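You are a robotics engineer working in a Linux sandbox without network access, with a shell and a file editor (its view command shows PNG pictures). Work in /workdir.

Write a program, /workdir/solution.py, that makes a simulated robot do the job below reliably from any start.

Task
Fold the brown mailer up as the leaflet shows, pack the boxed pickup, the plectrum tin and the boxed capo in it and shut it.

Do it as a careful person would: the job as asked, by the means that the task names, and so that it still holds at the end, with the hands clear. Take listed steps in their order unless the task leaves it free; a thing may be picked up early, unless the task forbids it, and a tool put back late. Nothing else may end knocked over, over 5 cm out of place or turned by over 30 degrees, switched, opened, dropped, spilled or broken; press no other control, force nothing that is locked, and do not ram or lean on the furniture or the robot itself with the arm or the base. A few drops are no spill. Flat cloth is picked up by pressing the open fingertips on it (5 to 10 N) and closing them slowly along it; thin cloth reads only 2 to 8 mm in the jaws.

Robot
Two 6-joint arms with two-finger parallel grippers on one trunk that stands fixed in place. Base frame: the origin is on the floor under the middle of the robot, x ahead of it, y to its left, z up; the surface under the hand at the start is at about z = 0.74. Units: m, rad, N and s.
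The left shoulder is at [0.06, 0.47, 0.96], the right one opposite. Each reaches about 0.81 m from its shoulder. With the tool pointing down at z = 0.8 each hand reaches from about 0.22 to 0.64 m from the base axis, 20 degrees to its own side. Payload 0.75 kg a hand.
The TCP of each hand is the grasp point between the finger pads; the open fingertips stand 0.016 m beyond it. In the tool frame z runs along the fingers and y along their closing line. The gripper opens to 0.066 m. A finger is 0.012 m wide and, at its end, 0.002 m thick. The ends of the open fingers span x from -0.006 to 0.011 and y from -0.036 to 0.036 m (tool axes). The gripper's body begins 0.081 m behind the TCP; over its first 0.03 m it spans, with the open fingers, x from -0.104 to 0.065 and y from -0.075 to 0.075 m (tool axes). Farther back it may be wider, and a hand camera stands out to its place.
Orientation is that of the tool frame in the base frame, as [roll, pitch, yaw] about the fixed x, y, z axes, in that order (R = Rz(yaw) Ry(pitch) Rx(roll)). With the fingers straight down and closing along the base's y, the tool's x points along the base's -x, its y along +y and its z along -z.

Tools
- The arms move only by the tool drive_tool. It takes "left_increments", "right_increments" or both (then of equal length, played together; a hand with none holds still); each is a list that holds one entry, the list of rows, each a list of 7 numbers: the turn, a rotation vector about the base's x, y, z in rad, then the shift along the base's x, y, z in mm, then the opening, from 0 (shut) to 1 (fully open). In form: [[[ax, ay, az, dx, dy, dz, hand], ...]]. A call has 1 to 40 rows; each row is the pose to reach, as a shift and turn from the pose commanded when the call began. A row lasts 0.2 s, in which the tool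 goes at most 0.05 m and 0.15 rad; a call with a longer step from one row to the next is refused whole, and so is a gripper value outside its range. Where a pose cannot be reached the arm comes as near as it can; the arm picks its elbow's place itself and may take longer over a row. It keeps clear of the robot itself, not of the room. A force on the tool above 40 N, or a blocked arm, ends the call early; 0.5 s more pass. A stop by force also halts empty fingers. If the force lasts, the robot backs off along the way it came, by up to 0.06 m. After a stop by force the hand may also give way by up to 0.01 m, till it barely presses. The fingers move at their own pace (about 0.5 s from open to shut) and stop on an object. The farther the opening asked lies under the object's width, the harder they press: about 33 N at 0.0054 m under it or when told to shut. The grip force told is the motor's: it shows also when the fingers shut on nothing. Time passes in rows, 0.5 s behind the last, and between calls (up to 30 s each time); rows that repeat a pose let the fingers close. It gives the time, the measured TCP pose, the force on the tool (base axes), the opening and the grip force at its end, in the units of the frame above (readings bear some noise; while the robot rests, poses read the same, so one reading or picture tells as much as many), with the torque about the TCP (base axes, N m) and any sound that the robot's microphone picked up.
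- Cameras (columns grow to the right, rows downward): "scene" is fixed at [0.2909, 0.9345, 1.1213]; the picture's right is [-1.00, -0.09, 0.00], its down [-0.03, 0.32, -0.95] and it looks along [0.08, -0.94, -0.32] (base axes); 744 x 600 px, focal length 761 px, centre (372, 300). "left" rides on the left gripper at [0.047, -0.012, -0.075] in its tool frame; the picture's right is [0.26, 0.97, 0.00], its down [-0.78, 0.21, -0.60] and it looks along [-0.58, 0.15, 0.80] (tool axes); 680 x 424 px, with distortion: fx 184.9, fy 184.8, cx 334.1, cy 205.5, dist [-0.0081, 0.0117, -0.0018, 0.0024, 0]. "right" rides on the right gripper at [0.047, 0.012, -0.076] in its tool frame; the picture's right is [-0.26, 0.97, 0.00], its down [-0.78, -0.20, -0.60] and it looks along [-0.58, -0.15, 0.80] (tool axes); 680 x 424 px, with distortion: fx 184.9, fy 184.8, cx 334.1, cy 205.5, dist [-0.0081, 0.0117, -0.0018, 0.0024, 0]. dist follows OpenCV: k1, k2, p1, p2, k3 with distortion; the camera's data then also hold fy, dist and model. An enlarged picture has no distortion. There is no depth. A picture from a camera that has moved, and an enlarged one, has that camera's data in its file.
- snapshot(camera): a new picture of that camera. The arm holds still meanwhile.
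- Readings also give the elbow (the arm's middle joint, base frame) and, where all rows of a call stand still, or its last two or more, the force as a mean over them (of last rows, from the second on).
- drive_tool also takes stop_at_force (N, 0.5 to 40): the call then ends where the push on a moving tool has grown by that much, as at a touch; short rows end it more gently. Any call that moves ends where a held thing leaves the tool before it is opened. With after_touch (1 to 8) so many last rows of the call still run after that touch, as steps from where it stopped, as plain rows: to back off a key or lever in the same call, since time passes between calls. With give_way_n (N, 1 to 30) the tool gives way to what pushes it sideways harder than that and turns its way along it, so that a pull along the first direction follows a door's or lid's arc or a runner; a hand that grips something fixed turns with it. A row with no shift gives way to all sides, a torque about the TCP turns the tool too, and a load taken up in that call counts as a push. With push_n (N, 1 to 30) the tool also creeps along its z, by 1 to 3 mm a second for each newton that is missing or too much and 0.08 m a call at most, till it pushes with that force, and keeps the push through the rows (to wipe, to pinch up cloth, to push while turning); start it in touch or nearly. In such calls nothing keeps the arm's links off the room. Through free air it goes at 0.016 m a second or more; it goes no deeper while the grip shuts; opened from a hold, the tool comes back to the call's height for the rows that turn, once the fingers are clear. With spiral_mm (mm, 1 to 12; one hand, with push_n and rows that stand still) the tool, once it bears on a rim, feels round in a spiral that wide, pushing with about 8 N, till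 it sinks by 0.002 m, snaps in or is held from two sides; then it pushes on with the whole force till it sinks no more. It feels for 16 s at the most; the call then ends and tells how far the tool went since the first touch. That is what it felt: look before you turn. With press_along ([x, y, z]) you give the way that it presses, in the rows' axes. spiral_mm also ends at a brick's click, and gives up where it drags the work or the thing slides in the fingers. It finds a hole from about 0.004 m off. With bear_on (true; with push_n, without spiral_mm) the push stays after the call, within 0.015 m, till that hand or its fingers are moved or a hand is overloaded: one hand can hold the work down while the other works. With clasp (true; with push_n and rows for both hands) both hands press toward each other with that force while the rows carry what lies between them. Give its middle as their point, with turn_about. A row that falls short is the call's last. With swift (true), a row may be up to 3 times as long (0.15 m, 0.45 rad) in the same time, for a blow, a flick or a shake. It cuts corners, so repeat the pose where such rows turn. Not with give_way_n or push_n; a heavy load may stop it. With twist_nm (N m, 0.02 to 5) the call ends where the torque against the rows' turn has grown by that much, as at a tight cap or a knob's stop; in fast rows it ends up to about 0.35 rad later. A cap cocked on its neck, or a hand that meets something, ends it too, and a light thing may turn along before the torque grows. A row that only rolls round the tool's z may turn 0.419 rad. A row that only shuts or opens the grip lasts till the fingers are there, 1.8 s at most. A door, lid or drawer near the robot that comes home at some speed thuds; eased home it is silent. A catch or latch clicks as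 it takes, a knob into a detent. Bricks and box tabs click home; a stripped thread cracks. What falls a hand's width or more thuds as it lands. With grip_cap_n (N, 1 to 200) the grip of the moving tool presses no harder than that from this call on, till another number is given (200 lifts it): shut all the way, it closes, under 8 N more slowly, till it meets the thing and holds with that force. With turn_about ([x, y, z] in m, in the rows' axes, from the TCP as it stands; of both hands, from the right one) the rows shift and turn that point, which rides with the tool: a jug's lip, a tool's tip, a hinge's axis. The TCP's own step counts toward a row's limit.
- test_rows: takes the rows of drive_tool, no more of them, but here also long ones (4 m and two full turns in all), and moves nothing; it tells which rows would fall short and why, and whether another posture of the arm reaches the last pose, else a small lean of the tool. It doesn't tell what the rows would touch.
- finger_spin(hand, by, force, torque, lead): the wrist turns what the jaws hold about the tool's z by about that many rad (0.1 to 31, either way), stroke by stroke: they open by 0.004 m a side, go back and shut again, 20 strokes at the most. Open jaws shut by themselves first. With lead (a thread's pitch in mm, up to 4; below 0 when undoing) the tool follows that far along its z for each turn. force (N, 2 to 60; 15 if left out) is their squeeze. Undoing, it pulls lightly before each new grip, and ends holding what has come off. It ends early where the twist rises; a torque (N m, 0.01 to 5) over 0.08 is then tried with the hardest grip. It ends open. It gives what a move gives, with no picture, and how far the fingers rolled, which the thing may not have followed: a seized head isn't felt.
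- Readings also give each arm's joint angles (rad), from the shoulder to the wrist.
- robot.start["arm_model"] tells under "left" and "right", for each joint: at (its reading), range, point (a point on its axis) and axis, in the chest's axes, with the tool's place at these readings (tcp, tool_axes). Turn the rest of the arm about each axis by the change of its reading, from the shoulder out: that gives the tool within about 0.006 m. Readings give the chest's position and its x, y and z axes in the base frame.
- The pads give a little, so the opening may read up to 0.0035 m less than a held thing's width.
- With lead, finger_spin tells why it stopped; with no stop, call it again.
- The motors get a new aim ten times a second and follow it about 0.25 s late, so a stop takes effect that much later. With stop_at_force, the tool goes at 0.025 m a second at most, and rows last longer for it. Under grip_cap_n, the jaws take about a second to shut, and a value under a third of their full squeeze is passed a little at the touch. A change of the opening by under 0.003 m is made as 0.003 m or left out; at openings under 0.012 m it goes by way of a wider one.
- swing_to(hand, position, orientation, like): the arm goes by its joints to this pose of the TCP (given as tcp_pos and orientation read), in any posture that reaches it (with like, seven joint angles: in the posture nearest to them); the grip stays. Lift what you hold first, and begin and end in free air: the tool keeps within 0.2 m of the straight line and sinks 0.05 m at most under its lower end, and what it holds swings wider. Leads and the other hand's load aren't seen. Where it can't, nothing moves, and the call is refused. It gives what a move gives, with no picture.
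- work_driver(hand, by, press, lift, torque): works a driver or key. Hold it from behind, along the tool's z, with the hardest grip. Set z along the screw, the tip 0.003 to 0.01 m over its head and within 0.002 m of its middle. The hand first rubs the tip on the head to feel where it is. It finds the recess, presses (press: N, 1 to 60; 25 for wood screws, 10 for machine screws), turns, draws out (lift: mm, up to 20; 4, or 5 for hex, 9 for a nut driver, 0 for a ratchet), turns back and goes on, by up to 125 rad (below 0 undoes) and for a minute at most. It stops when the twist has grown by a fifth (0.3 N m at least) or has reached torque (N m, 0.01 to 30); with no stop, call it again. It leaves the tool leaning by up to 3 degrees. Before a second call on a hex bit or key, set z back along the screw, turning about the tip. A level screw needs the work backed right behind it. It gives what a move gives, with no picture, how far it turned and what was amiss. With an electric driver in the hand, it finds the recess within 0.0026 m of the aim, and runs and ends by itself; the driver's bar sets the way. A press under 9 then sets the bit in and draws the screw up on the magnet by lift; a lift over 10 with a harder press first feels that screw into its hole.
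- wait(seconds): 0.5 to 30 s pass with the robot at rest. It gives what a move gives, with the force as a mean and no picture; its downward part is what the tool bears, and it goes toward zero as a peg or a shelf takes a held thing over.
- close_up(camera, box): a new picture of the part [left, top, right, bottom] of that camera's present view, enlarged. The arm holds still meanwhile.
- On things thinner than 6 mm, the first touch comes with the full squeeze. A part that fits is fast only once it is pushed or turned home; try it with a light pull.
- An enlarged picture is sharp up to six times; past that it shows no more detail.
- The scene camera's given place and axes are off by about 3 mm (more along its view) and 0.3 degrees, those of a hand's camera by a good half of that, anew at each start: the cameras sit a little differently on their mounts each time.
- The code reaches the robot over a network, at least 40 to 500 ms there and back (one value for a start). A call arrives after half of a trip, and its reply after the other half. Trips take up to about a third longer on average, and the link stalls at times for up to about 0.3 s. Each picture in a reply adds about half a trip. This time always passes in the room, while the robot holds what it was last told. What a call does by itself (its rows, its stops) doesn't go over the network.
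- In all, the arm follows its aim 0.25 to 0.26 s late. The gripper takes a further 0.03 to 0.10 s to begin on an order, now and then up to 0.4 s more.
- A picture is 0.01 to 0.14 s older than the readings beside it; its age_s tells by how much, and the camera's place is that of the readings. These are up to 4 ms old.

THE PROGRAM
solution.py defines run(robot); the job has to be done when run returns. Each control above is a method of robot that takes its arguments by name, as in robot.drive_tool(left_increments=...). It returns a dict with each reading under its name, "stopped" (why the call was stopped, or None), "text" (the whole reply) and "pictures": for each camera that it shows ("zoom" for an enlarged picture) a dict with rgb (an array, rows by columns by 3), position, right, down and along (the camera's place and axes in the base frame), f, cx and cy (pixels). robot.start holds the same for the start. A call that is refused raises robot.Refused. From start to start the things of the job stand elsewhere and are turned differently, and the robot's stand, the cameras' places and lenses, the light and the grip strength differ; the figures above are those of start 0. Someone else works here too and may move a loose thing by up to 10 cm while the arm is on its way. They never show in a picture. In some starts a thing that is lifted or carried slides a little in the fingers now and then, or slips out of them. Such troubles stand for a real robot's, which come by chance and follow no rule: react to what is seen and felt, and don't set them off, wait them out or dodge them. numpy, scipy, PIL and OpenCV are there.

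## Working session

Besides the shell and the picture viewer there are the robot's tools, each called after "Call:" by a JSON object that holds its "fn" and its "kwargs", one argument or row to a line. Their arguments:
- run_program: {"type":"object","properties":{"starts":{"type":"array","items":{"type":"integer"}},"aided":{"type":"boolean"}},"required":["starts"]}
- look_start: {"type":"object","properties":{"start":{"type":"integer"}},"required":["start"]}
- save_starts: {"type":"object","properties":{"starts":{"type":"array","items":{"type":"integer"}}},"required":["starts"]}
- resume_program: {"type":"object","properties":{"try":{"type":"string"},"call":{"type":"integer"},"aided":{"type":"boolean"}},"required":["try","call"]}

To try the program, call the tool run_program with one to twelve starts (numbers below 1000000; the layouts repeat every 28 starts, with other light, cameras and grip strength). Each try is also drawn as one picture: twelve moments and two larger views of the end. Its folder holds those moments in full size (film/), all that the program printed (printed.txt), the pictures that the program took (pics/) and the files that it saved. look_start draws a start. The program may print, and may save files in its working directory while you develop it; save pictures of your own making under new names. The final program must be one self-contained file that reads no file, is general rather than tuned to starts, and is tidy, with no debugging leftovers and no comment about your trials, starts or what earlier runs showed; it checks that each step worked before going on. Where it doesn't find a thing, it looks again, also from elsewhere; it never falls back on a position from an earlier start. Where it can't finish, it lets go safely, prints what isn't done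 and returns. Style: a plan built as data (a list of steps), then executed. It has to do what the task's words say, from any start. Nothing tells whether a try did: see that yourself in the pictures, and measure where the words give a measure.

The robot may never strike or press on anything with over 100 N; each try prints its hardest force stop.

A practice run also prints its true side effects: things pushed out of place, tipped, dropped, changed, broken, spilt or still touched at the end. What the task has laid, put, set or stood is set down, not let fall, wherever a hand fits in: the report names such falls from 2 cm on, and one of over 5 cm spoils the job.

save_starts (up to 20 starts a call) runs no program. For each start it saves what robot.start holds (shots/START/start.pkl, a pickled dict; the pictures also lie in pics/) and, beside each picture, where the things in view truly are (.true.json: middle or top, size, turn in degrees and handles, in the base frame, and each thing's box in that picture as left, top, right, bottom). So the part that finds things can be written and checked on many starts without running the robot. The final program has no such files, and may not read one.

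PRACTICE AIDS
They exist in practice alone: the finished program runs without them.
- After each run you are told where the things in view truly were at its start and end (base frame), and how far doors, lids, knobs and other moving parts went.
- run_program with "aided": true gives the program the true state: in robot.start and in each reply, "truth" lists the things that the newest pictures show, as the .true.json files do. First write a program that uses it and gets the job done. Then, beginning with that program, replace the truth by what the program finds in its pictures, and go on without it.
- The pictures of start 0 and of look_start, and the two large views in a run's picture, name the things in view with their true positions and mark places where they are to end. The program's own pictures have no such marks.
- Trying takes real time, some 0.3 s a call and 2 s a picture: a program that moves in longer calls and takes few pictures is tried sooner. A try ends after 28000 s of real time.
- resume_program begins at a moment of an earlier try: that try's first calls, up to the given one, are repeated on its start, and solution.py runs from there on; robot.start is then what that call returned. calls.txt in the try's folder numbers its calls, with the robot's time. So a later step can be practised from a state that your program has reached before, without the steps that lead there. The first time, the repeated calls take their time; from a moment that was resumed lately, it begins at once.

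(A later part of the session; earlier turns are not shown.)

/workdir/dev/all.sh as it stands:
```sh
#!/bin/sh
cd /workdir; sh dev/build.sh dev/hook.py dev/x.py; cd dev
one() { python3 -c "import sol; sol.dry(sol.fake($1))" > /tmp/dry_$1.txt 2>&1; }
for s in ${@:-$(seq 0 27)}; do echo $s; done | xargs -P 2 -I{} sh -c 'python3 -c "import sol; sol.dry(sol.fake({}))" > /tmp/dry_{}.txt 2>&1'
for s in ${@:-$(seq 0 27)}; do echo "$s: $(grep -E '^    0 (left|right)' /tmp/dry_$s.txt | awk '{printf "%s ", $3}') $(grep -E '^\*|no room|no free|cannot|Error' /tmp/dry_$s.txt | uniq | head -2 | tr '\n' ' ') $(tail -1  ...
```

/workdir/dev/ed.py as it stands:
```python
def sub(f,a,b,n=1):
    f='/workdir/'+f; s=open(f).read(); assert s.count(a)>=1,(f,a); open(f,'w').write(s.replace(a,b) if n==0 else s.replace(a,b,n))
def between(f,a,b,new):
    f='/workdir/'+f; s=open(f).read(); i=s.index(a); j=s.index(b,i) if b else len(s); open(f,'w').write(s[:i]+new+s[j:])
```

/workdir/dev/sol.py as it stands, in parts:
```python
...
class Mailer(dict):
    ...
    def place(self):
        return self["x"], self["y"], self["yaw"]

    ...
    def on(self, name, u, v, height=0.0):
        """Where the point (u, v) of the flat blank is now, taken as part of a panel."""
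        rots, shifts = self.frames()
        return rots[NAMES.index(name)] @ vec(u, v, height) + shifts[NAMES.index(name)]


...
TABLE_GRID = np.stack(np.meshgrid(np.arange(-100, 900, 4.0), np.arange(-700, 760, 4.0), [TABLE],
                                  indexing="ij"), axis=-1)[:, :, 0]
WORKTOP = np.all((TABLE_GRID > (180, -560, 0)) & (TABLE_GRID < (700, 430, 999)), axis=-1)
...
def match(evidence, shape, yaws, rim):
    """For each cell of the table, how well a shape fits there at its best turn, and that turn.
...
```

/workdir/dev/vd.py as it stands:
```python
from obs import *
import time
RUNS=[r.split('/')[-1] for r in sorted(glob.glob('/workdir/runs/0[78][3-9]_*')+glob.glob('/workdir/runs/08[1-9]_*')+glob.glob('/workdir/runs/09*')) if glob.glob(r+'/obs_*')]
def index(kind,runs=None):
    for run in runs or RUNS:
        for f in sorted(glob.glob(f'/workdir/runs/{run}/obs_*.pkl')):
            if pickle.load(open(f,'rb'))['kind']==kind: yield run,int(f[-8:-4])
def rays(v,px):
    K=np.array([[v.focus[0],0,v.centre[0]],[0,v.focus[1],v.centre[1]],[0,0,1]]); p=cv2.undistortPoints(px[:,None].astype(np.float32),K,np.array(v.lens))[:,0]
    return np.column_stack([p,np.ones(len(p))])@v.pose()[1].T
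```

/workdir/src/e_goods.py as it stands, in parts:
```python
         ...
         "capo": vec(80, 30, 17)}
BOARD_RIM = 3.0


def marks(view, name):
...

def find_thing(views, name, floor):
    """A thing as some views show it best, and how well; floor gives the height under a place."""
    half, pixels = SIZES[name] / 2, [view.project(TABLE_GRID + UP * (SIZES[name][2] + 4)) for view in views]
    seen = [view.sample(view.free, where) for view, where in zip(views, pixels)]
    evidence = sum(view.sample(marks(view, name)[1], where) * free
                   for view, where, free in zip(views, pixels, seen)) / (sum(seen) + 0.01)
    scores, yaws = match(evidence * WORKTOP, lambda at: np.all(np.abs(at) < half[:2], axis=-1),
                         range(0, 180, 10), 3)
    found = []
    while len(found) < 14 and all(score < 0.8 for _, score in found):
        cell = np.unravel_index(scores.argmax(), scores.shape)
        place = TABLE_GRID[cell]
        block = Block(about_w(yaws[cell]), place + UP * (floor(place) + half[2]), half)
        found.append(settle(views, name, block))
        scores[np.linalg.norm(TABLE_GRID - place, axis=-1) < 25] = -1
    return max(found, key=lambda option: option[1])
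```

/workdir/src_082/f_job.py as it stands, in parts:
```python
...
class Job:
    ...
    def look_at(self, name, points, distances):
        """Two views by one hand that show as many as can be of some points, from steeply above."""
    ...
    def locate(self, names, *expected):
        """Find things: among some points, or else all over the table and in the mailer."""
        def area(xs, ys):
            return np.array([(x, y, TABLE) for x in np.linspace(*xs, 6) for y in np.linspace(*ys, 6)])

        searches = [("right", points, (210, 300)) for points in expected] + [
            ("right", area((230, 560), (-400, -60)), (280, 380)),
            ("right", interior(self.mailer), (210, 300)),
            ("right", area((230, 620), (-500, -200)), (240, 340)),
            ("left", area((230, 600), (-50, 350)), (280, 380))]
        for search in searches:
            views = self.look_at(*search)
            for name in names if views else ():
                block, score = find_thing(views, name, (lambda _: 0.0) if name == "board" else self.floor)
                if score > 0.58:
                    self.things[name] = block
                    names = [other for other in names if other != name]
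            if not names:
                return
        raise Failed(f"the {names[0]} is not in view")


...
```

```bash
cd /workdir && cat dev/evg.py; cat dev/hook.py
```

```text
from vd import *
from multiprocessing import Pool
cv2.setNumThreads(1)
def one(a):
    r,n=a; d=load(r,n); g=vec(d['gauge']['x'],d['gauge']['y'],0); out=[]
    for k,t in d['items'].items():
        if k not in d['fresh']: continue
        c=np.array(t['centre'])*1000+g; t0=time.time()
        inbox=k!='board' and c[2]-SIZES[k][2]/2<745 and np.linalg.norm(d['T'].local(c)[:2])<80
        if d['kind']=='inspect' and not inbox: continue
        if d['kind']=='confirm':
            b0=Block(about_w(t['yaw']+4),c+vec(5,-4,0),SIZES[k]/2); v=d['V'][0]
            if k=='board' or np.linalg.norm(v.arm.tip()[0]-c)>75: continue
            b,s=settle(d['V'],k,b0,7*FLAT_MOVES)
        else: b,s=find_thing(d['V'],k,lambda p:round(c[2]-SIZES[k][2]/2-740))
        out.append((r,n,k,inbox,s,(b.centre-c)[:2],(bearing(b.rot[:,0])-t['yaw']+90)%180-90,time.time()-t0))
    return out
if __name__=='__main__':
    L=[a for a in index(sys.argv[1]) if a[0][:3] in sys.argv[2:]]
    with Pool(2) as p: R=sum(p.map(one,L,2),[])
    for r,n,k,ib,s,e,y,t in R:
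        if s<.5 or np.linalg.norm(e)>4 or abs(y)>3: print(r[1:3]+r[-3:],n,k,'box'*int(ib),'%.2f'%s,e,'%.0f'%y)
    for k in SIZES:
        A=[x for x in R if x[2]==k]
        if A: print(k,len(A),'score',np.percentile([x[4] for x in A],(10,50)).round(2).tolist(),'err',np.percentile([np.linalg.norm(x[5]) for x in A],(50,90)),'yaw',np.percentile([abs(x[6]) for x in A],(50,90)),'t %.2f'%np.mean([x[7] for x in A]))
import pickle, os, time, traceback
np.set_printoptions(precision=1, suppress=True, linewidth=200)
SHORT = {"front wall": "front", "back wall": "back", "lid": "lid", "tuck flap": "tuck"}
for _s in SIDES:
    SHORT.update({_s + " inner wall": _s + " inner", _s + " wall top": _s + " top", _s + " outer wall": _s + " outer",
                  _s + " front ear": _s + " front ear", _s + " back ear": _s + " back ear", _s + " lid wing": _s + " wing"})
GOODS_T = {'order board': 'board', 'boxed pickup': 'pickup', 'plectrum tin': 'tin', 'boxed capo': 'capo'}
def abbr(k): return ''.join(w[0] for w in k.split()).upper() if ' ' in k else k
def mstr(m, keys=None): return ' '.join('%s=%.0f' % (abbr(k), v) for k, v in m.items() if (k in keys if keys else abs(v) >= 1.5))
LOGF = None
def log(*a):
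    global LOGF
    if DRY: return print(*a)
    LOGF = LOGF or open('log.txt', 'w'); print(*a, file=LOGF, flush=True)
class Proxy:
    def __init__(s, robot, n=0):
        s.r = robot; s.n = n; s.start = robot.start; s.Refused = robot.Refused; s.true = {}; s.items = {}; s.fresh = set(); s.t = 0; s.last = None; s.views = []; s.note(robot.start)
    def note(s, r):
        s.t = r.get('time_s', s.t)
        for t in r.get('truth') or []:
            n = t['name']
            if n == 'brown mailer':
                s.true.update(x=t['centre'][0] * 1000, y=t['centre'][1] * 1000, yaw=(t['yaw'] + 270) % 360 - 180, z=t['centre'][2] * 1000 - 741, tilt=t['tilt']); s.fresh |= {'x', 'y', 'yaw', 'z', 'tilt'}
            elif 'now' in t:
                k = SHORT.get(n[13:], n); s.true[k] = t['now']; s.fresh.add(k)
            elif n in GOODS_T: s.items[GOODS_T[n]] = t; s.fresh.add(GOODS_T[n])
    def __getattr__(s, k):
        f = getattr(s.r, k)
        def g(**kw):
            s.n += 1; r = f(**kw)
            if r.get('pictures'): s.note(r); s.last = r['pictures']
            s.t = r.get('time_s', s.t)
            if r.get('stopped'): log('  STOP', s.n, r['stopped'])
            if r.get('heard'): log('  HEARD', s.n, r['heard'])
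            return r
        return g
def arms_state(job): return {n: {k: (tuple(v) if k == 'way' else v) for k, v in a.__dict__.items()} for n, a in job.arms.items()}
def cp(job, label):
    if DRY: return print('== %s t=%.0f' % (label, job.robot.t))
    d = dict(arms=arms_state(job), mailer=job.mailer and dict(job.mailer), things={k: tuple(v) for k, v in job.things.items()}, true=job.robot.true, items=job.robot.items, pics=job.pics0,
             rig={k: getattr(job.rig, k) for k in ('clicks', 'cap', 'caps')}, label=label,
             extra={k: (dict(v) if k == 'last_seen' and v else v) for k, v in job.__dict__.items() if k not in ('robot', 'rig', 'arms', 'cameras', 'mailer', 'things', 'pics0', 'way_back')})
    pickle.dump(d, open('cp_%d.pkl' % job.robot.n, 'wb')); log('== CP', job.robot.n, label, 't=%.0f' % job.robot.t)
def begin(robot):
    if not RESUME:
        job = Job(Proxy(robot)); job.label = None; job.pics0 = {k: v for k, v in robot.start.items() if k != 'truth'}
        for p in job.pics0['pictures'].values(): p.pop('truth', None)
        return job
    d = pickle.load(open('/workdir/runs/%s/cp_%d.pkl' % RESUME, 'rb'))
    p = Proxy(robot, RESUME[1]); p.start = d['pics']; p.true = d['true']; p.items = d['items']; job = Job(p); job.pics0 = d['pics']
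    for n, a in job.arms.items(): a.__dict__.update({k: v for k, v in d['arms'][n].items() if k != 'limits'}); a.way = Way(*a.way)
    job.mailer = d['mailer'] and Mailer(d['mailer']); job.things = {k: Block(*v) for k, v in d['things'].items()}; job.__dict__.update(d['extra']); job.rig.__dict__.update(d.get('rig', {})); job.label = d.get('label'); job.calibrated = True; job.last_seen = Mailer(job.last_seen or job.mailer)
    return job
def zoom(job, tag='', uvw=(0, 0, 60), size=460):
    if DRY: return
    p = job.pics0['pictures']['scene']; d = job.mailer.point(*uvw) / 1000 - p['position']; z = d @ p['along']
    x = p['f'] * (d @ p['right']) / z + p['cx']; y = p['f'] * (d @ p['down']) / z + p['cy']; h = min(size / 2000 * p['f'] / z, 299)
    x = np.clip(x, h * 1.24, 744 - h * 1.24); y = np.clip(y, h, 600 - h); job.robot.fresh = set()
    job.robot.close_up(camera='scene', box=[int(x - h * 1.24), int(y - h), int(x + h * 1.24), int(y + h)])
    log(' ', job.robot.n, tag, 'T:', mstr({k: v for k, v in job.robot.true.items() if k in job.robot.fresh}))
def explain(job, name, stroke, bent=1, rolls=(0, 1)):
    arm = job.arms[name]
    for roll in [(np.eye(3), HALF_ROLL)[i] for i in rolls]:
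        print(' roll')
        for way, mailer, _ in stroke:
            q = arm.solve(way._replace(rot=way.rot @ roll), bent)
            if q is None: print('   unreach', mailer.local(way.pos)); continue
            sp = balls(arm, q, way.gap); a = from_blocks(sp, stack(FURNITURE[1:] + list(job.things.values()))); b = from_blocks(sp, stack(FURNITURE[:1] + panel_blocks(mailer)))
            print('  ', mailer.local(way.pos).round(), np.round(q, 2).tolist(), 'around %.0f #%d card %.0f #%d' % (a.min(), a.argmin(), b[18:].min(), b[18:].argmin() + 18), 'other %.0f' % from_balls(sp, job.standing(OTHER[name])).min())
def offline(run, call):
    global RESUME
    RESUME = (run, call)
    class R: start = {}; Refused = ZeroDivisionError
    return begin(R)
def desc(c):
    w, m, _ = c.stroke[min(2, len(c.stroke) - 1)]; z = -w.rot[:, 2] @ m.rot; y = w.rot[:, 1] @ m.rot
    return '%s %.0f at %s lean %.0f az %.0f close %.0f q345 %s' % (c.name, c.score, m.local(w.pos).round(), np.degrees(np.arccos(np.clip(z[2], -1, 1))), bearing(z), bearing(y), c.start[3:].round(1))
def sc(job, name, st, others=None): return ' '.join('%.0f%s' % (x.score, '+-'[int(x.start[4] < 0)]) for x in choices(job, name, [st], others, enough=99)) or '.'
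_si = Stroke.__init__
def _sinit(self, job, c): log('   ', job.robot.n, desc(c)); _si(self, job, c)
Stroke.__init__ = _sinit
_snap = Job.snap
def _s(self, name):
    v = _snap(self, name); o = self.arms[OTHER[name]]; p = self.robot.last[name]
    v.raw = dict(name=name, joints=v.joints, hidden=balls(o, o.joints, o.gap), gap=self.arms[name].gap, n=self.robot.n,
                 picture={k: (cv2.imencode('.png', x)[1] if k == 'rgb' else x) for k, x in p.items() if k != 'truth'})
    self.robot.views.append(v); del self.robot.views[:-20]
    return v
Job.snap = _s
def record(job, kind, views, focus, **more):
    d = dict(kind=kind, views=[v.raw for v in views], focus=focus, prior=dict(job.mailer or {}), true=dict(job.robot.true), fresh=set(job.robot.fresh), items=dict(job.robot.items),
             things={k: tuple(v) for k, v in job.things.items()}, holding=dict(job.holding), calib={n: (a.offset, a.camera_shift) for n, a in job.arms.items()}, gauge=getattr(job, 'gauge', None)); d.update(more)
    pickle.dump(d, open('obs_%04d.pkl' % job.robot.n, 'wb'))
def gauge(job):
    if not hasattr(job, 'gauge') and 'x' in job.robot.true: job.gauge = {k: job.mailer[k] - job.robot.true[k] for k in PLACE}
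_insp = Job.inspect
def _inspect(job, *creases):
    if DRY: job.look_round(job.glances([c for c in creases if c in job.loose()], 3)); return
    prior = job.mailer; job.robot.fresh = set(); job.robot.views = []; last = job.last_seen
    try: _insp(job, *creases)
    finally:
        views = job.robot.views; t, fresh, m = job.robot.true, job.robot.fresh, job.mailer; gauge(job); g = getattr(job, 'gauge', {})
        if RECORD: record(job, 'inspect', views, creases, prior=dict(prior), result=dict(m), last=dict(last), locked=set(job.locked))
        off = ['%s %.0f/%.0f' % (abbr(k), m[k], t[k] + g.get(k, 0)) for k in list(PLACE) + job.loose() if k in fresh and 'inner' not in k and abs(m[k] - t[k] - g.get(k, 0)) > {'x': 4, 'y': 4, 'yaw': 2, 'back': 3}.get(k, 7)]
        log('  look', job.robot.n, 'v%d a%.2f' % (len(views), agreement(views, m) if views else 0), mstr(m, list(creases) + list(PLACE)), 'moved', np.subtract(m.place, prior.place).round().astype(int), *(['OFF'] + off if off else []))
Job.inspect = _inspect
_loc = Job.locate
def _locate(job, names, *expected):
    if DRY:
        for n in names:
            if n not in job.things: job.things[n] = Block(job.mailer.rot, job.mailer.point(0, SLOTS[n], 12), SIZES[n] / 2)
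        job.look_at('right', expected[0], (210, 300)); return
    job.robot.fresh = set(); job.robot.views = []; gauge(job)
    try: _loc(job, names, *expected)
    finally:
        if RECORD: record(job, 'goods', job.robot.views, names)
        T = job.robot.items
        log('  goods', job.robot.n, 'v%d' % len(job.robot.views), *('%s %s %.0f%s' % (n, b.centre[:2].round().astype(int), bearing(b.rot[:, 0]), ' e%.0f' % np.linalg.norm(b.centre - np.array(T[n]['centre']) * 1000) if n in T else '') for n, b in job.things.items() if n in names))
Job.locate = _locate
_conf = Job.confirm
def _confirm(job, view):
    if DRY: return
    if RECORD: record(job, 'confirm', [view], ())
    _conf(job, view)
Job.confirm = _confirm
_settle = settle
def settle(views, name, block):
    if DRY: return block, 1.
    b, s = _settle(views, name, block)
    if len(views) == 1: log('    settle', JOB.robot.n, name, '%.2f' % s, ((b.centre - block.centre) @ block.rot)[:2], '%.1f' % np.degrees(rot_log(block.rot.T @ b.rot))[2])
    return b, s
_recognise = recognise
def recognise(view, block, ev, eb):
    if DRY: return block, 1.
    b, s = _recognise(view, block, ev, eb); name = [k for k in SIZES if np.allclose(SIZES[k], 2 * block.half)][0]; t = JOB.robot.items.get(name)
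    log('    inhand', JOB.robot.n, name, '%.2f' % s, (b.centre - block.centre) @ block.rot, np.degrees(rot_log(block.rot.T @ b.rot)), 'gap %.1f' % JOB.arms['right'].gap, 'true', t and (np.array(t['centre']) * 1000 - block.centre) @ block.rot)
    if RECORD: record(JOB, 'inhand', [view, ev], (name,), block=tuple(block), earlier=tuple(eb))
    return b, s
RECORD = True
DRY = False; CONFIRM = False; RESUME = None
class Enough(Exception): pass
def run_plan(job, last=None, limit=3, skip=()):
    plan = make_plan(); titles = [s.title for s in plan]; n = Counter()
    def wrapped(step):
        def action(job):
            n[step.title] += 1
            if n[step.title] > limit: raise Enough('gave up: ' + step.title)
            cp(job, 'before ' + step.title + ' x%d' % n[step.title]); step.action(job)
        return step._replace(action=action)
    plan = [wrapped(s) for s in plan[:titles.index(last) + 1 if last else None] if s.title not in skip]
    try: execute(job, plan); left = next(('gave up: ' + s.title for s in plan if not s.check(job)), None)
    except Enough as e: left = e
    if not DRY: release(job); job.robot.snapshot(camera='scene')
    cp(job, 'end'); print('*', left or 'DONE', {k: v for k, v in n.items() if v > 1}, mstr(job.robot.true))
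_play = Rig.play
def _pl(self, stations, rest=1):
    try: _play(self, stations, rest)
    finally:
        if WATCH and not DRY: watch(JOB, list(stations))
Rig.play = _pl
def watch(job, names):
    r = job.rig.reply; m = job.mailer
    log('     .', job.robot.n, *('%s tip %s want %s gap %.1f/%.0f F %s' % (n[0], m.local(job.arms[n].tip()[0]).round().astype(int), m.local(job.arms[n].way.pos).round().astype(int), job.arms[n].gap, job.arms[n].way.gap, np.round(r[n + '_contact_force']).astype(int)) for n in names))
    if WATCH is not True:
        job.robot.fresh = set(); job.robot.snapshot(camera='scene'); log('        T', mstr({k: v for k, v in job.robot.true.items() if k in job.robot.fresh}, WATCH + ['x', 'y', 'yaw']))
def watched(name, keys=True):
    f = globals()[name]
    def g(job, *a):
        global WATCH
        old = WATCH; WATCH = keys(*a) if callable(keys) else keys
        try:
            if WATCH and not DRY: watch(job, [n for n in SIDES if np.abs(job.arms[n].goal - PARKED).max() > .01])
            return f(job, *a)
        finally: WATCH = old
    globals()[name] = g
WATCH = None
def scene_raw(job):
    p = job.robot.snapshot(camera='scene')['pictures']['scene']
    return dict(hidden=np.concatenate([balls(a, a.joints, a.gap) for a in job.arms.values()]), picture={k: (cv2.imencode('.png', x)[1] if k == 'rgb' else x) for k, x in p.items() if k != 'truth'})
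def run(robot):
    global JOB
    job = JOB = begin(robot)
    try: experiment(job)
    except Exception: print(traceback.format_exc()[-700:])
def dry(job=None):
    "run the experiment without physics"
    global DRY, survey
    DRY = True; job = job or offline(*RESUME)
    def play(stations, rest=1, **o):
        job.robot.t += .2 * (max(len(job.arms[n].commands(p)) for n, p in stations.items()) + rest) + .8
        for n in stations: job.arms[n].joints = job.arms[n].goal
        job.rig.clicks += 2
        if 'right' in stations: job.arms['right'].gap = GAPS.get(job.robot.t * 0, 0)
    def swing(n, q): a = job.arms[n]; a.joints = a.goal = q; a.way = Way(*a.tip(q), a.way.gap); a.sent = a.chain(q)[:2]
    job.rig.play = play; job.rig.swing = swing; job.snap = lambda name: None
    class Any(float):
        def __sub__(s, o): return 0.
    GAPS = {0: Any()}
    c0 = time.time()
    try: experiment(job)
    except Exception: print(traceback.format_exc()[-700:])
    print('cpu %.0f s, robot %.0f s' % (time.time() - c0, job.robot.t)); return job
def fake(start):
    "a job for dry runs, from a saved start and its truth"
    global RESUME
    import json
    RESUME = None; st = pickle.load(open('/workdir/shots/%d/start.pkl' % start, 'rb'))
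    st['truth'] = [t for c in ('scene', 'left', 'right') for t in json.load(open('/workdir/shots/%d/pics/000_%s.true.json' % (start, c)))['things']]
    class R: Refused = ZeroDivisionError
    R.start = st; job = begin(R); t = job.robot.true; job.mailer = flat_mailer(t['x'], t['y'], t['yaw'])
    job.things = {n: Block(rot_z(np.radians(t['yaw'])), np.array(t['centre']) * 1000, np.array(t['size']) * 500) for n, t in job.robot.items.items()}
    if 'board' not in job.things:
        P = np.array([b.centre for b in job.things.values()]); d = np.linalg.svd(P - P.mean(0))[2][0]
        job.things['board'] = Block(about_w(bearing(d) + 90), vec(*P.mean(0)[:2], 744), vec(65, 120, 4))
    for a in job.arms.values(): a.joints = PARKED; a.halt()
    job.calibrated = True; job.last_seen = job.mailer
    return job
def why(job, name, strokes, handled=(), others=None, n=60):
    "for each option the worst moment"
    arm = job.arms[name]; around = FURNITURE[1:] + [b for k, b in job.things.items() if k not in handled]; others = job.standing(OTHER[name]) if others is None else others
    for k, stroke in enumerate(list(strokes)[:n]):
        out = []
        for roll in (np.eye(3), HALF_ROLL):
            worst = (99, ''); last = None
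            for i, (way, mailer, _) in enumerate(stroke):
                q = arm.solve(way._replace(rot=way.rot @ roll), 1)
                if q is None: worst = (-999, 'unreach@%d' % i); break
                if last is not None and np.abs(q - last).max() > 1.3: worst = (-999, 'jump@%d j%d' % (i, np.abs(q - last).argmax())); break
                last = q; sp = balls(arm, q, way.gap); B = FURNITURE[:1] + panel_blocks(mailer)
                a = [(from_blocks(sp, stack([b])).min() + 5, 'around%d#%d@%d' % (j, from_blocks(sp, stack([b])).argmin(), i)) for j, b in enumerate(around)]
                a += [(from_blocks(sp[18:], stack([b])).min() + 5, '%s#%d@%d' % (abbr((['table'] + NAMES)[j]), from_blocks(sp[18:], stack([b])).argmin() + 18, i)) for j, b in enumerate(B)]
                a += [(from_balls(sp, others).min(), 'other@%d' % i), (120 * min((q - arm.limits[0]).min(), (arm.limits[1] - q).min()), 'limit@%d' % i), (72 * (q[2] - arm.crook - .13), 'elbow@%d' % i), (72 * (abs(q[4]) - .2), 'wrist@%d' % i)]
                worst = min(worst, *a)
            out.append('%.0f %s' % worst)
        if DRY or k < 6: log("     opt", k, " | ".join(out))
_bc = best_choice
def best_choice(job, name, strokes, **w):
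    try: return _bc(job, name, strokes, **w)
    except Failed:
        if not getattr(job, 'told', 0): why(job, name, strokes, w.get('handled', ())); job.told = 1
        raise
_co = carry_on
def stepwise(keys, test):
    "play strokes moment by moment, with the truth after each"
    global carry_on
    def carry_on(job, name, moments):
        global WATCH
        if DRY or not test(job, name, moments): return _co(job, name, moments)
        old = WATCH; WATCH = keys
        try:
            for moment in moments: _co(job, name, [moment])
        finally: WATCH = old
```

```bash
cd /workdir/dev && python3 - <<'P'
from ed import *
sub('src/e_goods.py','''def find_thing(views, name, floor):
    """A thing as some views show it best, and how well; floor gives the height under a place."""
''','''def find_thing(views, name, points, floor):
    """A thing near some points as views show it best, and how well; floor gives what it rests on."""
    near = np.any([np.linalg.norm(TABLE_GRID - point, axis=-1) < 140 for point in points], axis=0)
''')
sub('src/e_goods.py','match(evidence * WORKTOP, lambda','match(evidence * WORKTOP * near, lambda')
sub('src/e_goods.py','BOARD_RIM = 3.0\n','BOARD_RIM = 3.0\nCONVINCING = {"board": 0.58, "pickup": 0.6, "tin": 0.73, "capo": 0.6}\n')
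sub('src/f_job.py','''        for search in searches:
            views = self.look_at(*search)
            for name in names if views else ():
                block, score = find_thing(views, name, (lambda _: 0.0) if name == "board" else self.floor)
                if score > 0.58:
''','''        for hand, points, distances in searches:
            views = self.look_at(hand, points, distances)
            for name in names if views else ():
                block, score = find_thing(views, name, points,
                                          (lambda _: 0.0) if name == "board" else self.floor)
                if score > CONVINCING[name]:
''')
P
cd .. && sh dev/all.sh 0 12 21 23 24 26
```

```text
0: 15 13 15 15 14 15 10 15 15 10 9 3 12 10 10 7 1 8 14 2 2 13 15 8 -1 4 2 6 0 1 11 15 14 15 15 15  * DONE {} x=319 y=145 yaw=-7  cpu 32 s, robot 2119 s
12: 15 13 15 15 14 15 11 15 15 10 9 3 12 10 10 7 1 9 14 11 8 13 15 8 4 4 3 6 0 1 11 15 14 15 15 15  * DONE {} x=349 y=96 yaw=13  cpu 34 s, robot 2169 s
21: 15 14 4 15 14 15 6 15 15 9 7 1 13 9 12 7 1 6 14 1 0 13 15 8 2 3 3 6 0 1 11 15 14 15 15 15  * DONE {} x=370 y=291 yaw=-15  cpu 32 s, robot 2171 s
23: 15 15 15 15 14 15 11 15 15 10 9 3 12 10 10 7 1 7 14 3 2 13 15 8 4 -0 1 6 0 1 11 15 14 15 15 15  * DONE {} x=311 y=141 yaw=23  cpu 33 s, robot 2149 s
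24: 15 11 15 14 15 11 15 15 10 9 3 12 10 10 7 1 8 14 3 2 13 15 8 4 4 -1 6 0 1 11 15 14 15 15  * DONE {} x=288 y=138 yaw=-15  cpu 40 s, robot 2068 s
26: 13 15 15 14 15 11 15 15 10 9 3 12 10 10 7 1 9 14 15 8 13 15 8 2 2 1 6 0 1 11 15 14 15 15  * DONE {} x=310 y=74 yaw=9  cpu 37 s, robot 2061 s
```

Call:
{"fn": "run_program", "kwargs": {
  "starts": [77,79,80,82,96,84,87,91],
  "aided": true
}}

```text
start 77: the program ran to its end; ended at 1530 s after 475 calls; force stops 0; side effects: wj order board was pushed out of place; picture: runs/083_start77/film.png
truly, at the start (base frame, m): brown mailer middle [0.37, 0.291, 0.741], turned -105.0 degrees; boxed pickup middle [0.361, -0.217, 0.758], turned -166.0 degrees; brown mailer inside top [0.374, 0.29, 0.743], turned -105.0 degrees; plectrum tin middle [0.345, -0.136, 0.756], turned -175.0 degrees; boxed capo middle [0.33, -0.06, 0.756], turned -164.0 degrees; brown mailer back wall middle [0.464, 0.265, 0.741], turned to -0.0 degrees (shut 90.0, open 0.0); brown mailer left back ear middle [0.495, 0.383, 0.741], turned to 0.0 degrees (shut 90.0, open 0.0); brown mailer left outer wall middle [0.406, 0.42, 0.741], turned to 0.0 degrees (shut 90.0, open 0.0); brown mailer left wall top middle [0.416, 0.457, 0.741], turned to 0.0 degrees (shut 90.0, open 0.0); brown mailer lid middle [0.556, 0.24, 0.741], turned to -0.0 degrees (shut 90.0, open 0.0); brown mailer front wall middle [0.277, 0.316, 0.741], turned to 0.0 degrees (shut 90.0, open 0.0); brown mailer left lid wing middle [0.586, 0.349, 0.741], turned to 0.0 degrees (shut 90.0, open 0.0); brown mailer left front ear middle [0.31, 0.434, 0.741], turned to -0.0 degrees (shut 90.0, open 0.0); brown mailer left inner wall middle [0.426, 0.494,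 0.741], turned to 0.0 degrees (shut 90.0, open 0.0); brown mailer right back ear middle [0.43, 0.147, 0.741], turned to 0.0 degrees (shut 90.0, open 0.0); brown mailer right outer wall middle [0.335, 0.161, 0.741], turned to 0.0 degrees (shut 90.0, open 0.0)
truly, at the end (base frame, m): brown mailer middle [0.341, 0.01, 0.741], turned -90.0 degrees; boxed pickup middle [0.339, -0.04, 0.753], turned 0.0 degrees; plectrum tin middle [0.348, -0.176, 0.754], turned -166.0 degrees; boxed capo middle [0.36, -0.218, 0.756], turned -164.0 degrees
truly, parts that move: brown mailer back wall turns from 90 (shut) to 0 (open) degrees: -0 at the start, -0 to 159.8 on the way, 89.2 at the end; brown mailer left back ear turns from 90 (shut) to 0 (open) degrees: 0 at the start, -70.4 to 137.6 on the way, 89.6 at the end; brown mailer left outer wall turns from 90 (shut) to 0 (open) degrees: 0 at the start, 0 to 90.3 on the way, 89.7 at the end; brown mailer left wall top turns from 90 (shut) to 0 (open) degrees: 0 at the start, 0 to 80.1 on the way, 80 at the end; brown mailer lid turns from 90 (shut) to 0 (open) degrees: -0 at the start, -0 to 15 on the way, 1.3 at the end; brown mailer front wall turns from 90 (shut) to 0 (open) degrees: 0 at the start, 0 to 89.7 on the way, 89.2 at the end; brown mailer left lid wing turns from 90 (shut) to 0 (open) degrees: 0 at the start, 0 to 0 on the way, 0 at the end; brown mailer left front ear turns from 90 (shut) to 0 (open) degrees: -0 at the start, -0 to 146.8 on the way, 89.6 at the end
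pack the tin: stopped in row 12 (right hand): the held thing left the tool; the commanded pose is now the measured one
pack the tin: no room for the right hand
pack the tin: no room for the right hand
pack the tin: no room for the right hand
* gave up: pack the tin {'lay the blank square': 2, 'pack the tin': 5} x=341 y=10 back=89 LBE=90 LO=90 LT=80 front=89 LFE=90 LI=99 RBE=90 RO=90 RFE=90 RT=81 RI=98

start 79: the program ran to its end; ended at 2212 s after 627 calls; force stops 0; side effects: none; picture: runs/083_start79/film.png
truly, at the start (base frame, m): brown mailer middle [0.311, 0.141, 0.741], turned -67.0 degrees; boxed pickup middle [0.351, -0.275, 0.758], turned 130.0 degrees; brown mailer inside top [0.314, 0.142, 0.743], turned -67.0 degrees; plectrum tin middle [0.417, -0.226, 0.756], turned 121.0 degrees; boxed capo middle [0.48, -0.18, 0.756], turned 132.0 degrees; order board middle [0.414, -0.229, 0.744], turned 127.0 degrees; brown mailer right outer wall middle [0.363, 0.018, 0.741], turned to 0.0 degrees (shut 90.0, open 0.0); brown mailer right wall top middle [0.379, -0.018, 0.741], turned to 0.0 degrees (shut 90.0, open 0.0); brown mailer right back ear middle [0.447, 0.066, 0.741], turned to 0.0 degrees (shut 90.0, open 0.0); brown mailer right front ear middle [0.271, -0.01, 0.741], turned to -0.0 degrees (shut 90.0, open 0.0); brown mailer back wall middle [0.4, 0.179, 0.741], turned to -0.0 degrees (shut 90.0, open 0.0); brown mailer front wall middle [0.222, 0.103, 0.741], turned to 0.0 degrees (shut 90.0, open 0.0); brown mailer right inner wall middle [0.394, -0.053, 0.741], turned to 0.0 degrees (shut 90.0, open 0.0); brown mailer right lid wing middle [0.533, 0.112, 0.741], turned to 0.0 degrees (shut 90.0, open 0.0); brown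 mailer lid middle [0.488, 0.216, 0.741], turned to -0.0 degrees (shut 90.0, open 0.0); brown mailer left outer wall middle [0.258, 0.264, 0.741], turned to 0.0 degrees (shut 90.0, open 0.0)
truly, at the end (base frame, m): 
truly, parts that move: brown mailer right outer wall turns from 90 (shut) to 0 (open) degrees: 0 at the start, -0.5 to 90.3 on the way, 89.7 at the end; brown mailer right wall top turns from 90 (shut) to 0 (open) degrees: 0 at the start, 0 to 81.7 on the way, 81.5 at the end; brown mailer right back ear turns from 90 (shut) to 0 (open) degrees: 0 at the start, -52.4 to 135.5 on the way, 89.6 at the end; brown mailer right front ear turns from 90 (shut) to 0 (open) degrees: -0 at the start, -0 to 146 on the way, 89.6 at the end; brown mailer back wall turns from 90 (shut) to 0 (open) degrees: -0 at the start, -0 to 154.3 on the way, 91.1 at the end; brown mailer front wall turns from 90 (shut) to 0 (open) degrees: 0 at the start, 0 to 90.1 on the way, 89.3 at the end; brown mailer right inner wall turns from 90 (shut) to 0 (open) degrees: 0 at the start, 0 to 110.5 on the way, 97.9 at the end; brown mailer right lid wing turns from 90 (shut) to 0 (open) degrees: 0 at the start, -4.5 to 156.5 on the way, 98.1 at the end
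* DONE {'lay the blank square': 2, 'bend the tuck flap': 2} x=375 y=98 RO=90 RT=82 RBE=90 RFE=90 back=91 front=89 RI=98 RW=98 lid=91 LO=90 LBE=90 LT=92 LFE=90 LI=87 LW=98 tuck=88

start 80: the program ran to its end; ended at 2092 s after 588 calls; force stops 0; side effects: none; picture: runs/083_start80/film.png
truly, at the start (base frame, m): brown mailer middle [0.288, 0.138, 0.741], turned -105.0 degrees; boxed pickup middle [0.277, -0.311, 0.758], turned 102.0 degrees; brown mailer inside top [0.292, 0.137, 0.743], turned -105.0 degrees; plectrum tin middle [0.358, -0.298, 0.756], turned 93.0 degrees; boxed capo middle [0.435, -0.286, 0.756], turned 104.0 degrees; brown mailer right back ear middle [0.348, -0.005, 0.741], turned to 0.0 degrees (shut 90.0, open 0.0); order board middle [0.354, -0.299, 0.744], turned 99.0 degrees; brown mailer right outer wall middle [0.252, 0.009, 0.741], turned to 0.0 degrees (shut 90.0, open 0.0); brown mailer back wall middle [0.381, 0.113, 0.741], turned to -0.0 degrees (shut 90.0, open 0.0); brown mailer right lid wing middle [0.444, -0.022, 0.741], turned to 0.0 degrees (shut 90.0, open 0.0); brown mailer right wall top middle [0.242, -0.028, 0.741], turned to 0.0 degrees (shut 90.0, open 0.0); brown mailer lid middle [0.473, 0.088, 0.741], turned to -0.0 degrees (shut 90.0, open 0.0); brown mailer right inner wall middle [0.232, -0.065, 0.741], turned to 0.0 degrees (shut 90.0, open 0.0); brown mailer right front ear middle [0.163, 0.045, 0.741], turned to -0.0 degrees (shut 90.0, open 0.0); brown mailer front wall middle [0.194, 0.164, 0.741], turned to 0.0 degrees (shut 90.0, open 0.0); brown mailer tuck flap middle [0.562, 0.064, 0.741], turned to -0.0 degrees (shut 90.0, open 0.0)
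truly, at the end (base frame, m): 
truly, parts that move: brown mailer right back ear turns from 90 (shut) to 0 (open) degrees: 0 at the start, -55.4 to 136.1 on the way, 89.6 at the end; brown mailer right outer wall turns from 90 (shut) to 0 (open) degrees: 0 at the start, 0 to 90.3 on the way, 89.7 at the end; brown mailer back wall turns from 90 (shut) to 0 (open) degrees: -0 at the start, -0 to 155.2 on the way, 91.1 at the end; brown mailer right lid wing turns from 90 (shut) to 0 (open) degrees: 0 at the start, -3.2 to 153.7 on the way, 97.9 at the end; brown mailer right wall top turns from 90 (shut) to 0 (open) degrees: 0 at the start, -0.7 to 81.8 on the way, 81.8 at the end; brown mailer lid turns from 90 (shut) to 0 (open) degrees: -0 at the start, -5.1 to 91.1 on the way, 91.1 at the end; brown mailer right inner wall turns from 90 (shut) to 0 (open) degrees: 0 at the start, -0.7 to 100.7 on the way, 97.5 at the end; brown mailer right front ear turns from 90 (shut) to 0 (open) degrees: -0 at the start, -0 to 141.6 on the way, 89.6 at the end
* DONE {'lay the blank square': 2, 'bend the tuck flap': 2} x=362 y=100 yaw=-2 RBE=90 RO=90 back=91 RW=98 RT=82 lid=91 RI=98 RFE=90 front=89 tuck=88 LO=90 LT=83 LFE=90 LBE=90 LI=96 LW=98

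start 82: the program ran to its end; ended at 2198 s after 617 calls; force stops 0; side effects: none; picture: runs/083_start82/film.png
truly, at the start (base frame, m): brown mailer middle [0.31, 0.074, 0.741], turned -81.0 degrees; boxed pickup middle [0.385, -0.392, 0.758], turned -130.0 degrees; brown mailer inside top [0.314, 0.075, 0.743], turned -81.0 degrees; plectrum tin middle [0.325, -0.336, 0.756], turned -139.0 degrees; boxed capo middle [0.267, -0.283, 0.756], turned -128.0 degrees; brown mailer right outer wall middle [0.33, -0.058, 0.741], turned to 0.0 degrees (shut 90.0, open 0.0); brown mailer right front ear middle [0.233, -0.061, 0.741], turned to -0.0 degrees (shut 90.0, open 0.0); brown mailer front wall middle [0.214, 0.06, 0.741], turned to 0.0 degrees (shut 90.0, open 0.0); brown mailer right wall top middle [0.336, -0.097, 0.741], turned to 0.0 degrees (shut 90.0, open 0.0); brown mailer right inner wall middle [0.341, -0.135, 0.741], turned to 0.0 degrees (shut 90.0, open 0.0); brown mailer right back ear middle [0.423, -0.033, 0.741], turned to 0.0 degrees (shut 90.0, open 0.0); brown mailer back wall middle [0.406, 0.089, 0.741], turned to -0.0 degrees (shut 90.0, open 0.0); order board middle [0.327, -0.339, 0.744], turned -133.0 degrees; brown mailer left front ear middle [0.197, 0.181, 0.741], turned to -0.0 degrees (shut 90.0, open 0.0); brown mailer left outer wall middle [0.289, 0.207, 0.741], turned to 0.0 degrees (shut 90.0, open 0.0); brown mailer right lid wing middle [0.517, -0.009, 0.741], turned to 0.0 degrees (shut 90.0, open 0.0)
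truly, at the end (base frame, m): brown mailer middle [0.367, 0.095, 0.741], turned -87.0 degrees
truly, parts that move: brown mailer right outer wall turns from 90 (shut) to 0 (open) degrees: 0 at the start, 0 to 90.3 on the way, 89.7 at the end; brown mailer right front ear turns from 90 (shut) to 0 (open) degrees: -0 at the start, -0 to 142.1 on the way, 89.6 at the end; brown mailer front wall turns from 90 (shut) to 0 (open) degrees: 0 at the start, 0 to 90.3 on the way, 89.3 at the end; brown mailer right wall top turns from 90 (shut) to 0 (open) degrees: 0 at the start, 0 to 81 on the way, 79.8 at the end; brown mailer right inner wall turns from 90 (shut) to 0 (open) degrees: 0 at the start, 0 to 110.6 on the way, 99.5 at the end; brown mailer right back ear turns from 90 (shut) to 0 (open) degrees: 0 at the start, -71.1 to 132.4 on the way, 89.6 at the end; brown mailer back wall turns from 90 (shut) to 0 (open) degrees: -0 at the start, -0 to 160 on the way, 91.1 at the end; brown mailer left front ear turns from 90 (shut) to 0 (open) degrees: -0 at the start, -0 to 144.3 on the way, 89.5 at the end
fold the back wall up: the left arm did not get where it was sent
* DONE {'lay the blank square': 2, 'bend the tuck flap': 2} x=367 y=95 yaw=3 RO=90 RFE=90 front=89 RT=80 RI=100 RBE=90 back=91 LFE=90 LO=90 RW=98 LT=93 LBE=90 LI=87 LW=97 lid=91 tuck=88

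start 96: the program ran to its end; ended at 2265 s after 590 calls; force stops 0; side effects: none; picture: runs/083_start96/film.png
truly, at the start (base frame, m): brown mailer middle [0.349, 0.096, 0.741], turned -77.0 degrees; boxed pickup middle [0.541, -0.183, 0.758], turned -67.0 degrees; brown mailer inside top [0.353, 0.097, 0.743], turned -77.0 degrees; plectrum tin middle [0.463, -0.21, 0.756], turned -76.0 degrees; boxed capo middle [0.39, -0.237, 0.756], turned -65.0 degrees; brown mailer right inner wall middle [0.397, -0.109, 0.741], turned to 0.0 degrees (shut 90.0, open 0.0); order board middle [0.467, -0.209, 0.744], turned -70.0 degrees; brown mailer right wall top middle [0.388, -0.072, 0.741], turned to 0.0 degrees (shut 90.0, open 0.0); brown mailer front wall middle [0.255, 0.075, 0.741], turned to 0.0 degrees (shut 90.0, open 0.0); brown mailer back wall middle [0.444, 0.118, 0.741], turned to -0.0 degrees (shut 90.0, open 0.0); brown mailer right outer wall middle [0.379, -0.034, 0.741], turned to 0.0 degrees (shut 90.0, open 0.0); brown mailer right front ear middle [0.284, -0.045, 0.741], turned to -0.0 degrees (shut 90.0, open 0.0); brown mailer left outer wall middle [0.319, 0.227, 0.741], turned to 0.0 degrees (shut 90.0, open 0.0); brown mailer right back ear middle [0.47, -0.002, 0.741], turned to 0.0 degrees (shut 90.0, open 0.0); brown mailer left front ear middle [0.228, 0.194, 0.741], turned to -0.0 degrees (shut 90.0, open 0.0); brown mailer left back ear middle [0.415, 0.237, 0.741], turned to 0.0 degrees (shut 90.0, open 0.0)
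truly, at the end (base frame, m): 
truly, parts that move: brown mailer right inner wall turns from 90 (shut) to 0 (open) degrees: 0 at the start, 0 to 109.1 on the way, 97.3 at the end; brown mailer right wall top turns from 90 (shut) to 0 (open) degrees: 0 at the start, 0 to 82.1 on the way, 82 at the end; brown mailer front wall turns from 90 (shut) to 0 (open) degrees: 0 at the start, 0 to 89.8 on the way, 89.3 at the end; brown mailer back wall turns from 90 (shut) to 0 (open) degrees: -0 at the start, -0 to 154.4 on the way, 91.1 at the end; brown mailer right outer wall turns from 90 (shut) to 0 (open) degrees: 0 at the start, -0.2 to 90.3 on the way, 89.7 at the end; brown mailer right front ear turns from 90 (shut) to 0 (open) degrees: -0 at the start, -0 to 154.8 on the way, 89.6 at the end; brown mailer left outer wall turns from 90 (shut) to 0 (open) degrees: 0 at the start, 0 to 90.3 on the way, 89.6 at the end; brown mailer right back ear turns from 90 (shut) to 0 (open) degrees: 0 at the start, -52.9 to 137 on the way, 89.6 at the end
* DONE {'bend the tuck flap': 2} x=372 y=96 yaw=-4 RI=97 RT=82 front=89 back=91 RO=90 RFE=90 LO=90 RBE=90 LFE=90 LBE=90 LT=92 LI=87 LW=98 lid=91 RW=98 tuck=88

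start 84: the program ran to its end; ended at 2094 s after 604 calls; force stops 0; side effects: none; picture: runs/083_start84/film.png
truly, at the start (base frame, m): brown mailer middle [0.319, 0.145, 0.741], turned -97.0 degrees; boxed pickup middle [0.397, -0.166, 0.758], turned -70.0 degrees; brown mailer inside top [0.323, 0.144, 0.743], turned -97.0 degrees; plectrum tin middle [0.319, -0.19, 0.756], turned -79.0 degrees; boxed capo middle [0.244, -0.212, 0.756], turned -68.0 degrees; brown mailer back wall middle [0.415, 0.133, 0.741], turned to -0.0 degrees (shut 90.0, open 0.0); brown mailer right outer wall middle [0.302, 0.012, 0.741], turned to 0.0 degrees (shut 90.0, open 0.0); brown mailer right back ear middle [0.398, 0.011, 0.741], turned to 0.0 degrees (shut 90.0, open 0.0); brown mailer front wall middle [0.223, 0.157, 0.741], turned to 0.0 degrees (shut 90.0, open 0.0); brown mailer right wall top middle [0.297, -0.027, 0.741], turned to 0.0 degrees (shut 90.0, open 0.0); brown mailer right front ear middle [0.208, 0.035, 0.741], turned to -0.0 degrees (shut 90.0, open 0.0); order board middle [0.322, -0.189, 0.744], turned -73.0 degrees; brown mailer lid middle [0.51, 0.121, 0.741], turned to -0.0 degrees (shut 90.0, open 0.0); brown mailer right inner wall middle [0.292, -0.065, 0.741], turned to 0.0 degrees (shut 90.0, open 0.0); brown mailer left outer wall middle [0.336, 0.278, 0.741], turned to 0.0 degrees (shut 90.0, open 0.0); brown mailer left back ear middle [0.429, 0.254, 0.741], turned to 0.0 degrees (shut 90.0, open 0.0)
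truly, at the end (base frame, m): 
truly, parts that move: brown mailer back wall turns from 90 (shut) to 0 (open) degrees: -0 at the start, -0 to 152.2 on the way, 91.1 at the end; brown mailer right outer wall turns from 90 (shut) to 0 (open) degrees: 0 at the start, -0.1 to 90.3 on the way, 89.7 at the end; brown mailer right back ear turns from 90 (shut) to 0 (open) degrees: 0 at the start, -44.7 to 136.6 on the way, 89.6 at the end; brown mailer front wall turns from 90 (shut) to 0 (open) degrees: 0 at the start, 0 to 90.8 on the way, 89.3 at the end; brown mailer right wall top turns from 90 (shut) to 0 (open) degrees: 0 at the start, -0.4 to 81 on the way, 80.8 at the end; brown mailer right front ear turns from 90 (shut) to 0 (open) degrees: -0 at the start, -0 to 148.6 on the way, 89.6 at the end; brown mailer lid turns from 90 (shut) to 0 (open) degrees: -0 at the start, -6.5 to 91.1 on the way, 91.1 at the end; brown mailer right inner wall turns from 90 (shut) to 0 (open) degrees: 0 at the start, -0.3 to 110.4 on the way, 98.5 at the end
* DONE {'lay the blank square': 2, 'bend the tuck flap': 2} x=368 y=99 yaw=-4 back=91 RO=90 RBE=90 front=89 RT=81 RFE=90 lid=91 RI=98 LO=90 LBE=90 LFE=90 LT=89 LI=90 LW=98 RW=98 tuck=88

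start 87: the program ran to its end; ended at 2143 s after 632 calls; force stops 0; side effects: none; picture: runs/083_start87/film.png
truly, at the start (base frame, m): brown mailer middle [0.316, 0.242, 0.741], turned -56.0 degrees; boxed pickup middle [0.451, -0.22, 0.758], turned -106.0 degrees; brown mailer inside top [0.319, 0.245, 0.743], turned -56.0 degrees; plectrum tin middle [0.373, -0.193, 0.756], turned -115.0 degrees; boxed capo middle [0.299, -0.169, 0.756], turned -104.0 degrees; order board middle [0.377, -0.195, 0.744], turned -109.0 degrees; brown mailer right front ear middle [0.306, 0.087, 0.741], turned to -0.0 degrees (shut 90.0, open 0.0); brown mailer right outer wall middle [0.391, 0.132, 0.741], turned to 0.0 degrees (shut 90.0, open 0.0); brown mailer right wall top middle [0.413, 0.099, 0.741], turned to 0.0 degrees (shut 90.0, open 0.0); brown mailer front wall middle [0.236, 0.188, 0.741], turned to 0.0 degrees (shut 90.0, open 0.0); brown mailer right inner wall middle [0.435, 0.068, 0.741], turned to 0.0 degrees (shut 90.0, open 0.0); brown mailer right back ear middle [0.464, 0.195, 0.741], turned to 0.0 degrees (shut 90.0, open 0.0); brown mailer back wall middle [0.397, 0.297, 0.741], turned to -0.0 degrees (shut 90.0, open 0.0); brown mailer left front ear middle [0.168, 0.29, 0.741], turned to -0.0 degrees (shut 90.0, open 0.0); brown mailer left outer wall middle [0.241, 0.353, 0.741], turned to 0.0 degrees (shut 90.0, open 0.0); brown mailer right lid wing middle [0.539, 0.257, 0.741], turned to 0.0 degrees (shut 90.0, open 0.0)
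truly, at the end (base frame, m): 
truly, parts that move: brown mailer right front ear turns from 90 (shut) to 0 (open) degrees: -0 at the start, -0 to 151.8 on the way, 89.6 at the end; brown mailer right outer wall turns from 90 (shut) to 0 (open) degrees: 0 at the start, 0 to 90.3 on the way, 89.7 at the end; brown mailer right wall top turns from 90 (shut) to 0 (open) degrees: 0 at the start, -0.9 to 81.5 on the way, 81.5 at the end; brown mailer front wall turns from 90 (shut) to 0 (open) degrees: 0 at the start, 0 to 90 on the way, 89.4 at the end; brown mailer right inner wall turns from 90 (shut) to 0 (open) degrees: 0 at the start, -0.8 to 110.1 on the way, 97.8 at the end; brown mailer right back ear turns from 90 (shut) to 0 (open) degrees: 0 at the start, -62 to 134.7 on the way, 89.6 at the end; brown mailer back wall turns from 90 (shut) to 0 (open) degrees: -0 at the start, -0 to 157.2 on the way, 90.9 at the end; brown mailer left front ear turns from 90 (shut) to 0 (open) degrees: -0 at the start, -0 to 142.8 on the way, 89.5 at the end
* DONE {'lay the blank square': 3, 'bend the tuck flap': 2} x=365 y=101 RFE=90 RO=90 RT=82 front=89 RI=98 RBE=90 back=91 LFE=90 LO=90 RW=98 LBE=90 LT=90 lid=91 LI=90 LW=98 tuck=88

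start 91: the program ran to its end; ended at 2469 s after 678 calls; force stops 0; side effects: none; picture: runs/083_start91/film.png
truly, at the start (base frame, m): brown mailer middle [0.335, 0.184, 0.741], turned -79.0 degrees; boxed pickup middle [0.365, -0.171, 0.758], turned 113.0 degrees; brown mailer inside top [0.339, 0.185, 0.743], turned -79.0 degrees; plectrum tin middle [0.442, -0.142, 0.756], turned 104.0 degrees; boxed capo middle [0.516, -0.115, 0.756], turned 115.0 degrees; order board middle [0.439, -0.144, 0.744], turned 110.0 degrees; brown mailer right inner wall middle [0.376, -0.023, 0.741], turned to 0.0 degrees (shut 90.0, open 0.0); brown mailer front wall middle [0.24, 0.165, 0.741], turned to 0.0 degrees (shut 90.0, open 0.0); brown mailer right outer wall middle [0.361, 0.053, 0.741], turned to 0.0 degrees (shut 90.0, open 0.0); brown mailer right front ear middle [0.265, 0.045, 0.741], turned to -0.0 degrees (shut 90.0, open 0.0); brown mailer right wall top middle [0.369, 0.015, 0.741], turned to 0.0 degrees (shut 90.0, open 0.0); brown mailer back wall middle [0.43, 0.203, 0.741], turned to -0.0 degrees (shut 90.0, open 0.0); brown mailer right back ear middle [0.453, 0.083, 0.741], turned to 0.0 degrees (shut 90.0, open 0.0); brown mailer left outer wall middle [0.309, 0.316, 0.741], turned to 0.0 degrees (shut 90.0, open 0.0); brown mailer left front ear middle [0.217, 0.286, 0.741], turned to -0.0 degrees (shut 90.0, open 0.0); brown mailer left back ear middle [0.405, 0.323, 0.741], turned to 0.0 degrees (shut 90.0, open 0.0)
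truly, at the end (base frame, m): 
truly, parts that move: brown mailer right inner wall turns from 90 (shut) to 0 (open) degrees: 0 at the start, 0 to 110.3 on the way, 100.1 at the end; brown mailer front wall turns from 90 (shut) to 0 (open) degrees: 0 at the start, 0 to 90.4 on the way, 89.3 at the end; brown mailer right outer wall turns from 90 (shut) to 0 (open) degrees: 0 at the start, 0 to 90.3 on the way, 89.7 at the end; brown mailer right front ear turns from 90 (shut) to 0 (open) degrees: -0 at the start, -0 to 148.1 on the way, 89.6 at the end; brown mailer right wall top turns from 90 (shut) to 0 (open) degrees: 0 at the start, -0.2 to 80.2 on the way, 79.2 at the end; brown mailer back wall turns from 90 (shut) to 0 (open) degrees: -0 at the start, -0 to 154.8 on the way, 91.1 at the end; brown mailer right back ear turns from 90 (shut) to 0 (open) degrees: 0 at the start, -54.1 to 131.2 on the way, 89.6 at the end; brown mailer left outer wall turns from 90 (shut) to 0 (open) degrees: 0 at the start, 0 to 90.3 on the way, 89.6 at the end
fold the back wall up: the right arm did not get where it was sent
fold the front wall up and its left ear in: no room for the right hand to hold the mailer
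* DONE {'lay the blank square': 3, 'fold the back wall up': 2, 'fold the front wall up and its left ear in': 2, 'bend the tuck flap': 2} x=370 y=107 yaw=-2 RI=100 front=89 RO=90 RFE=90 RT=79 back=91 RBE=90 LO=90 LFE=90 LBE=90 LT=90 LI=89 lid=91 LW=98 tuck=88 RW=98
```

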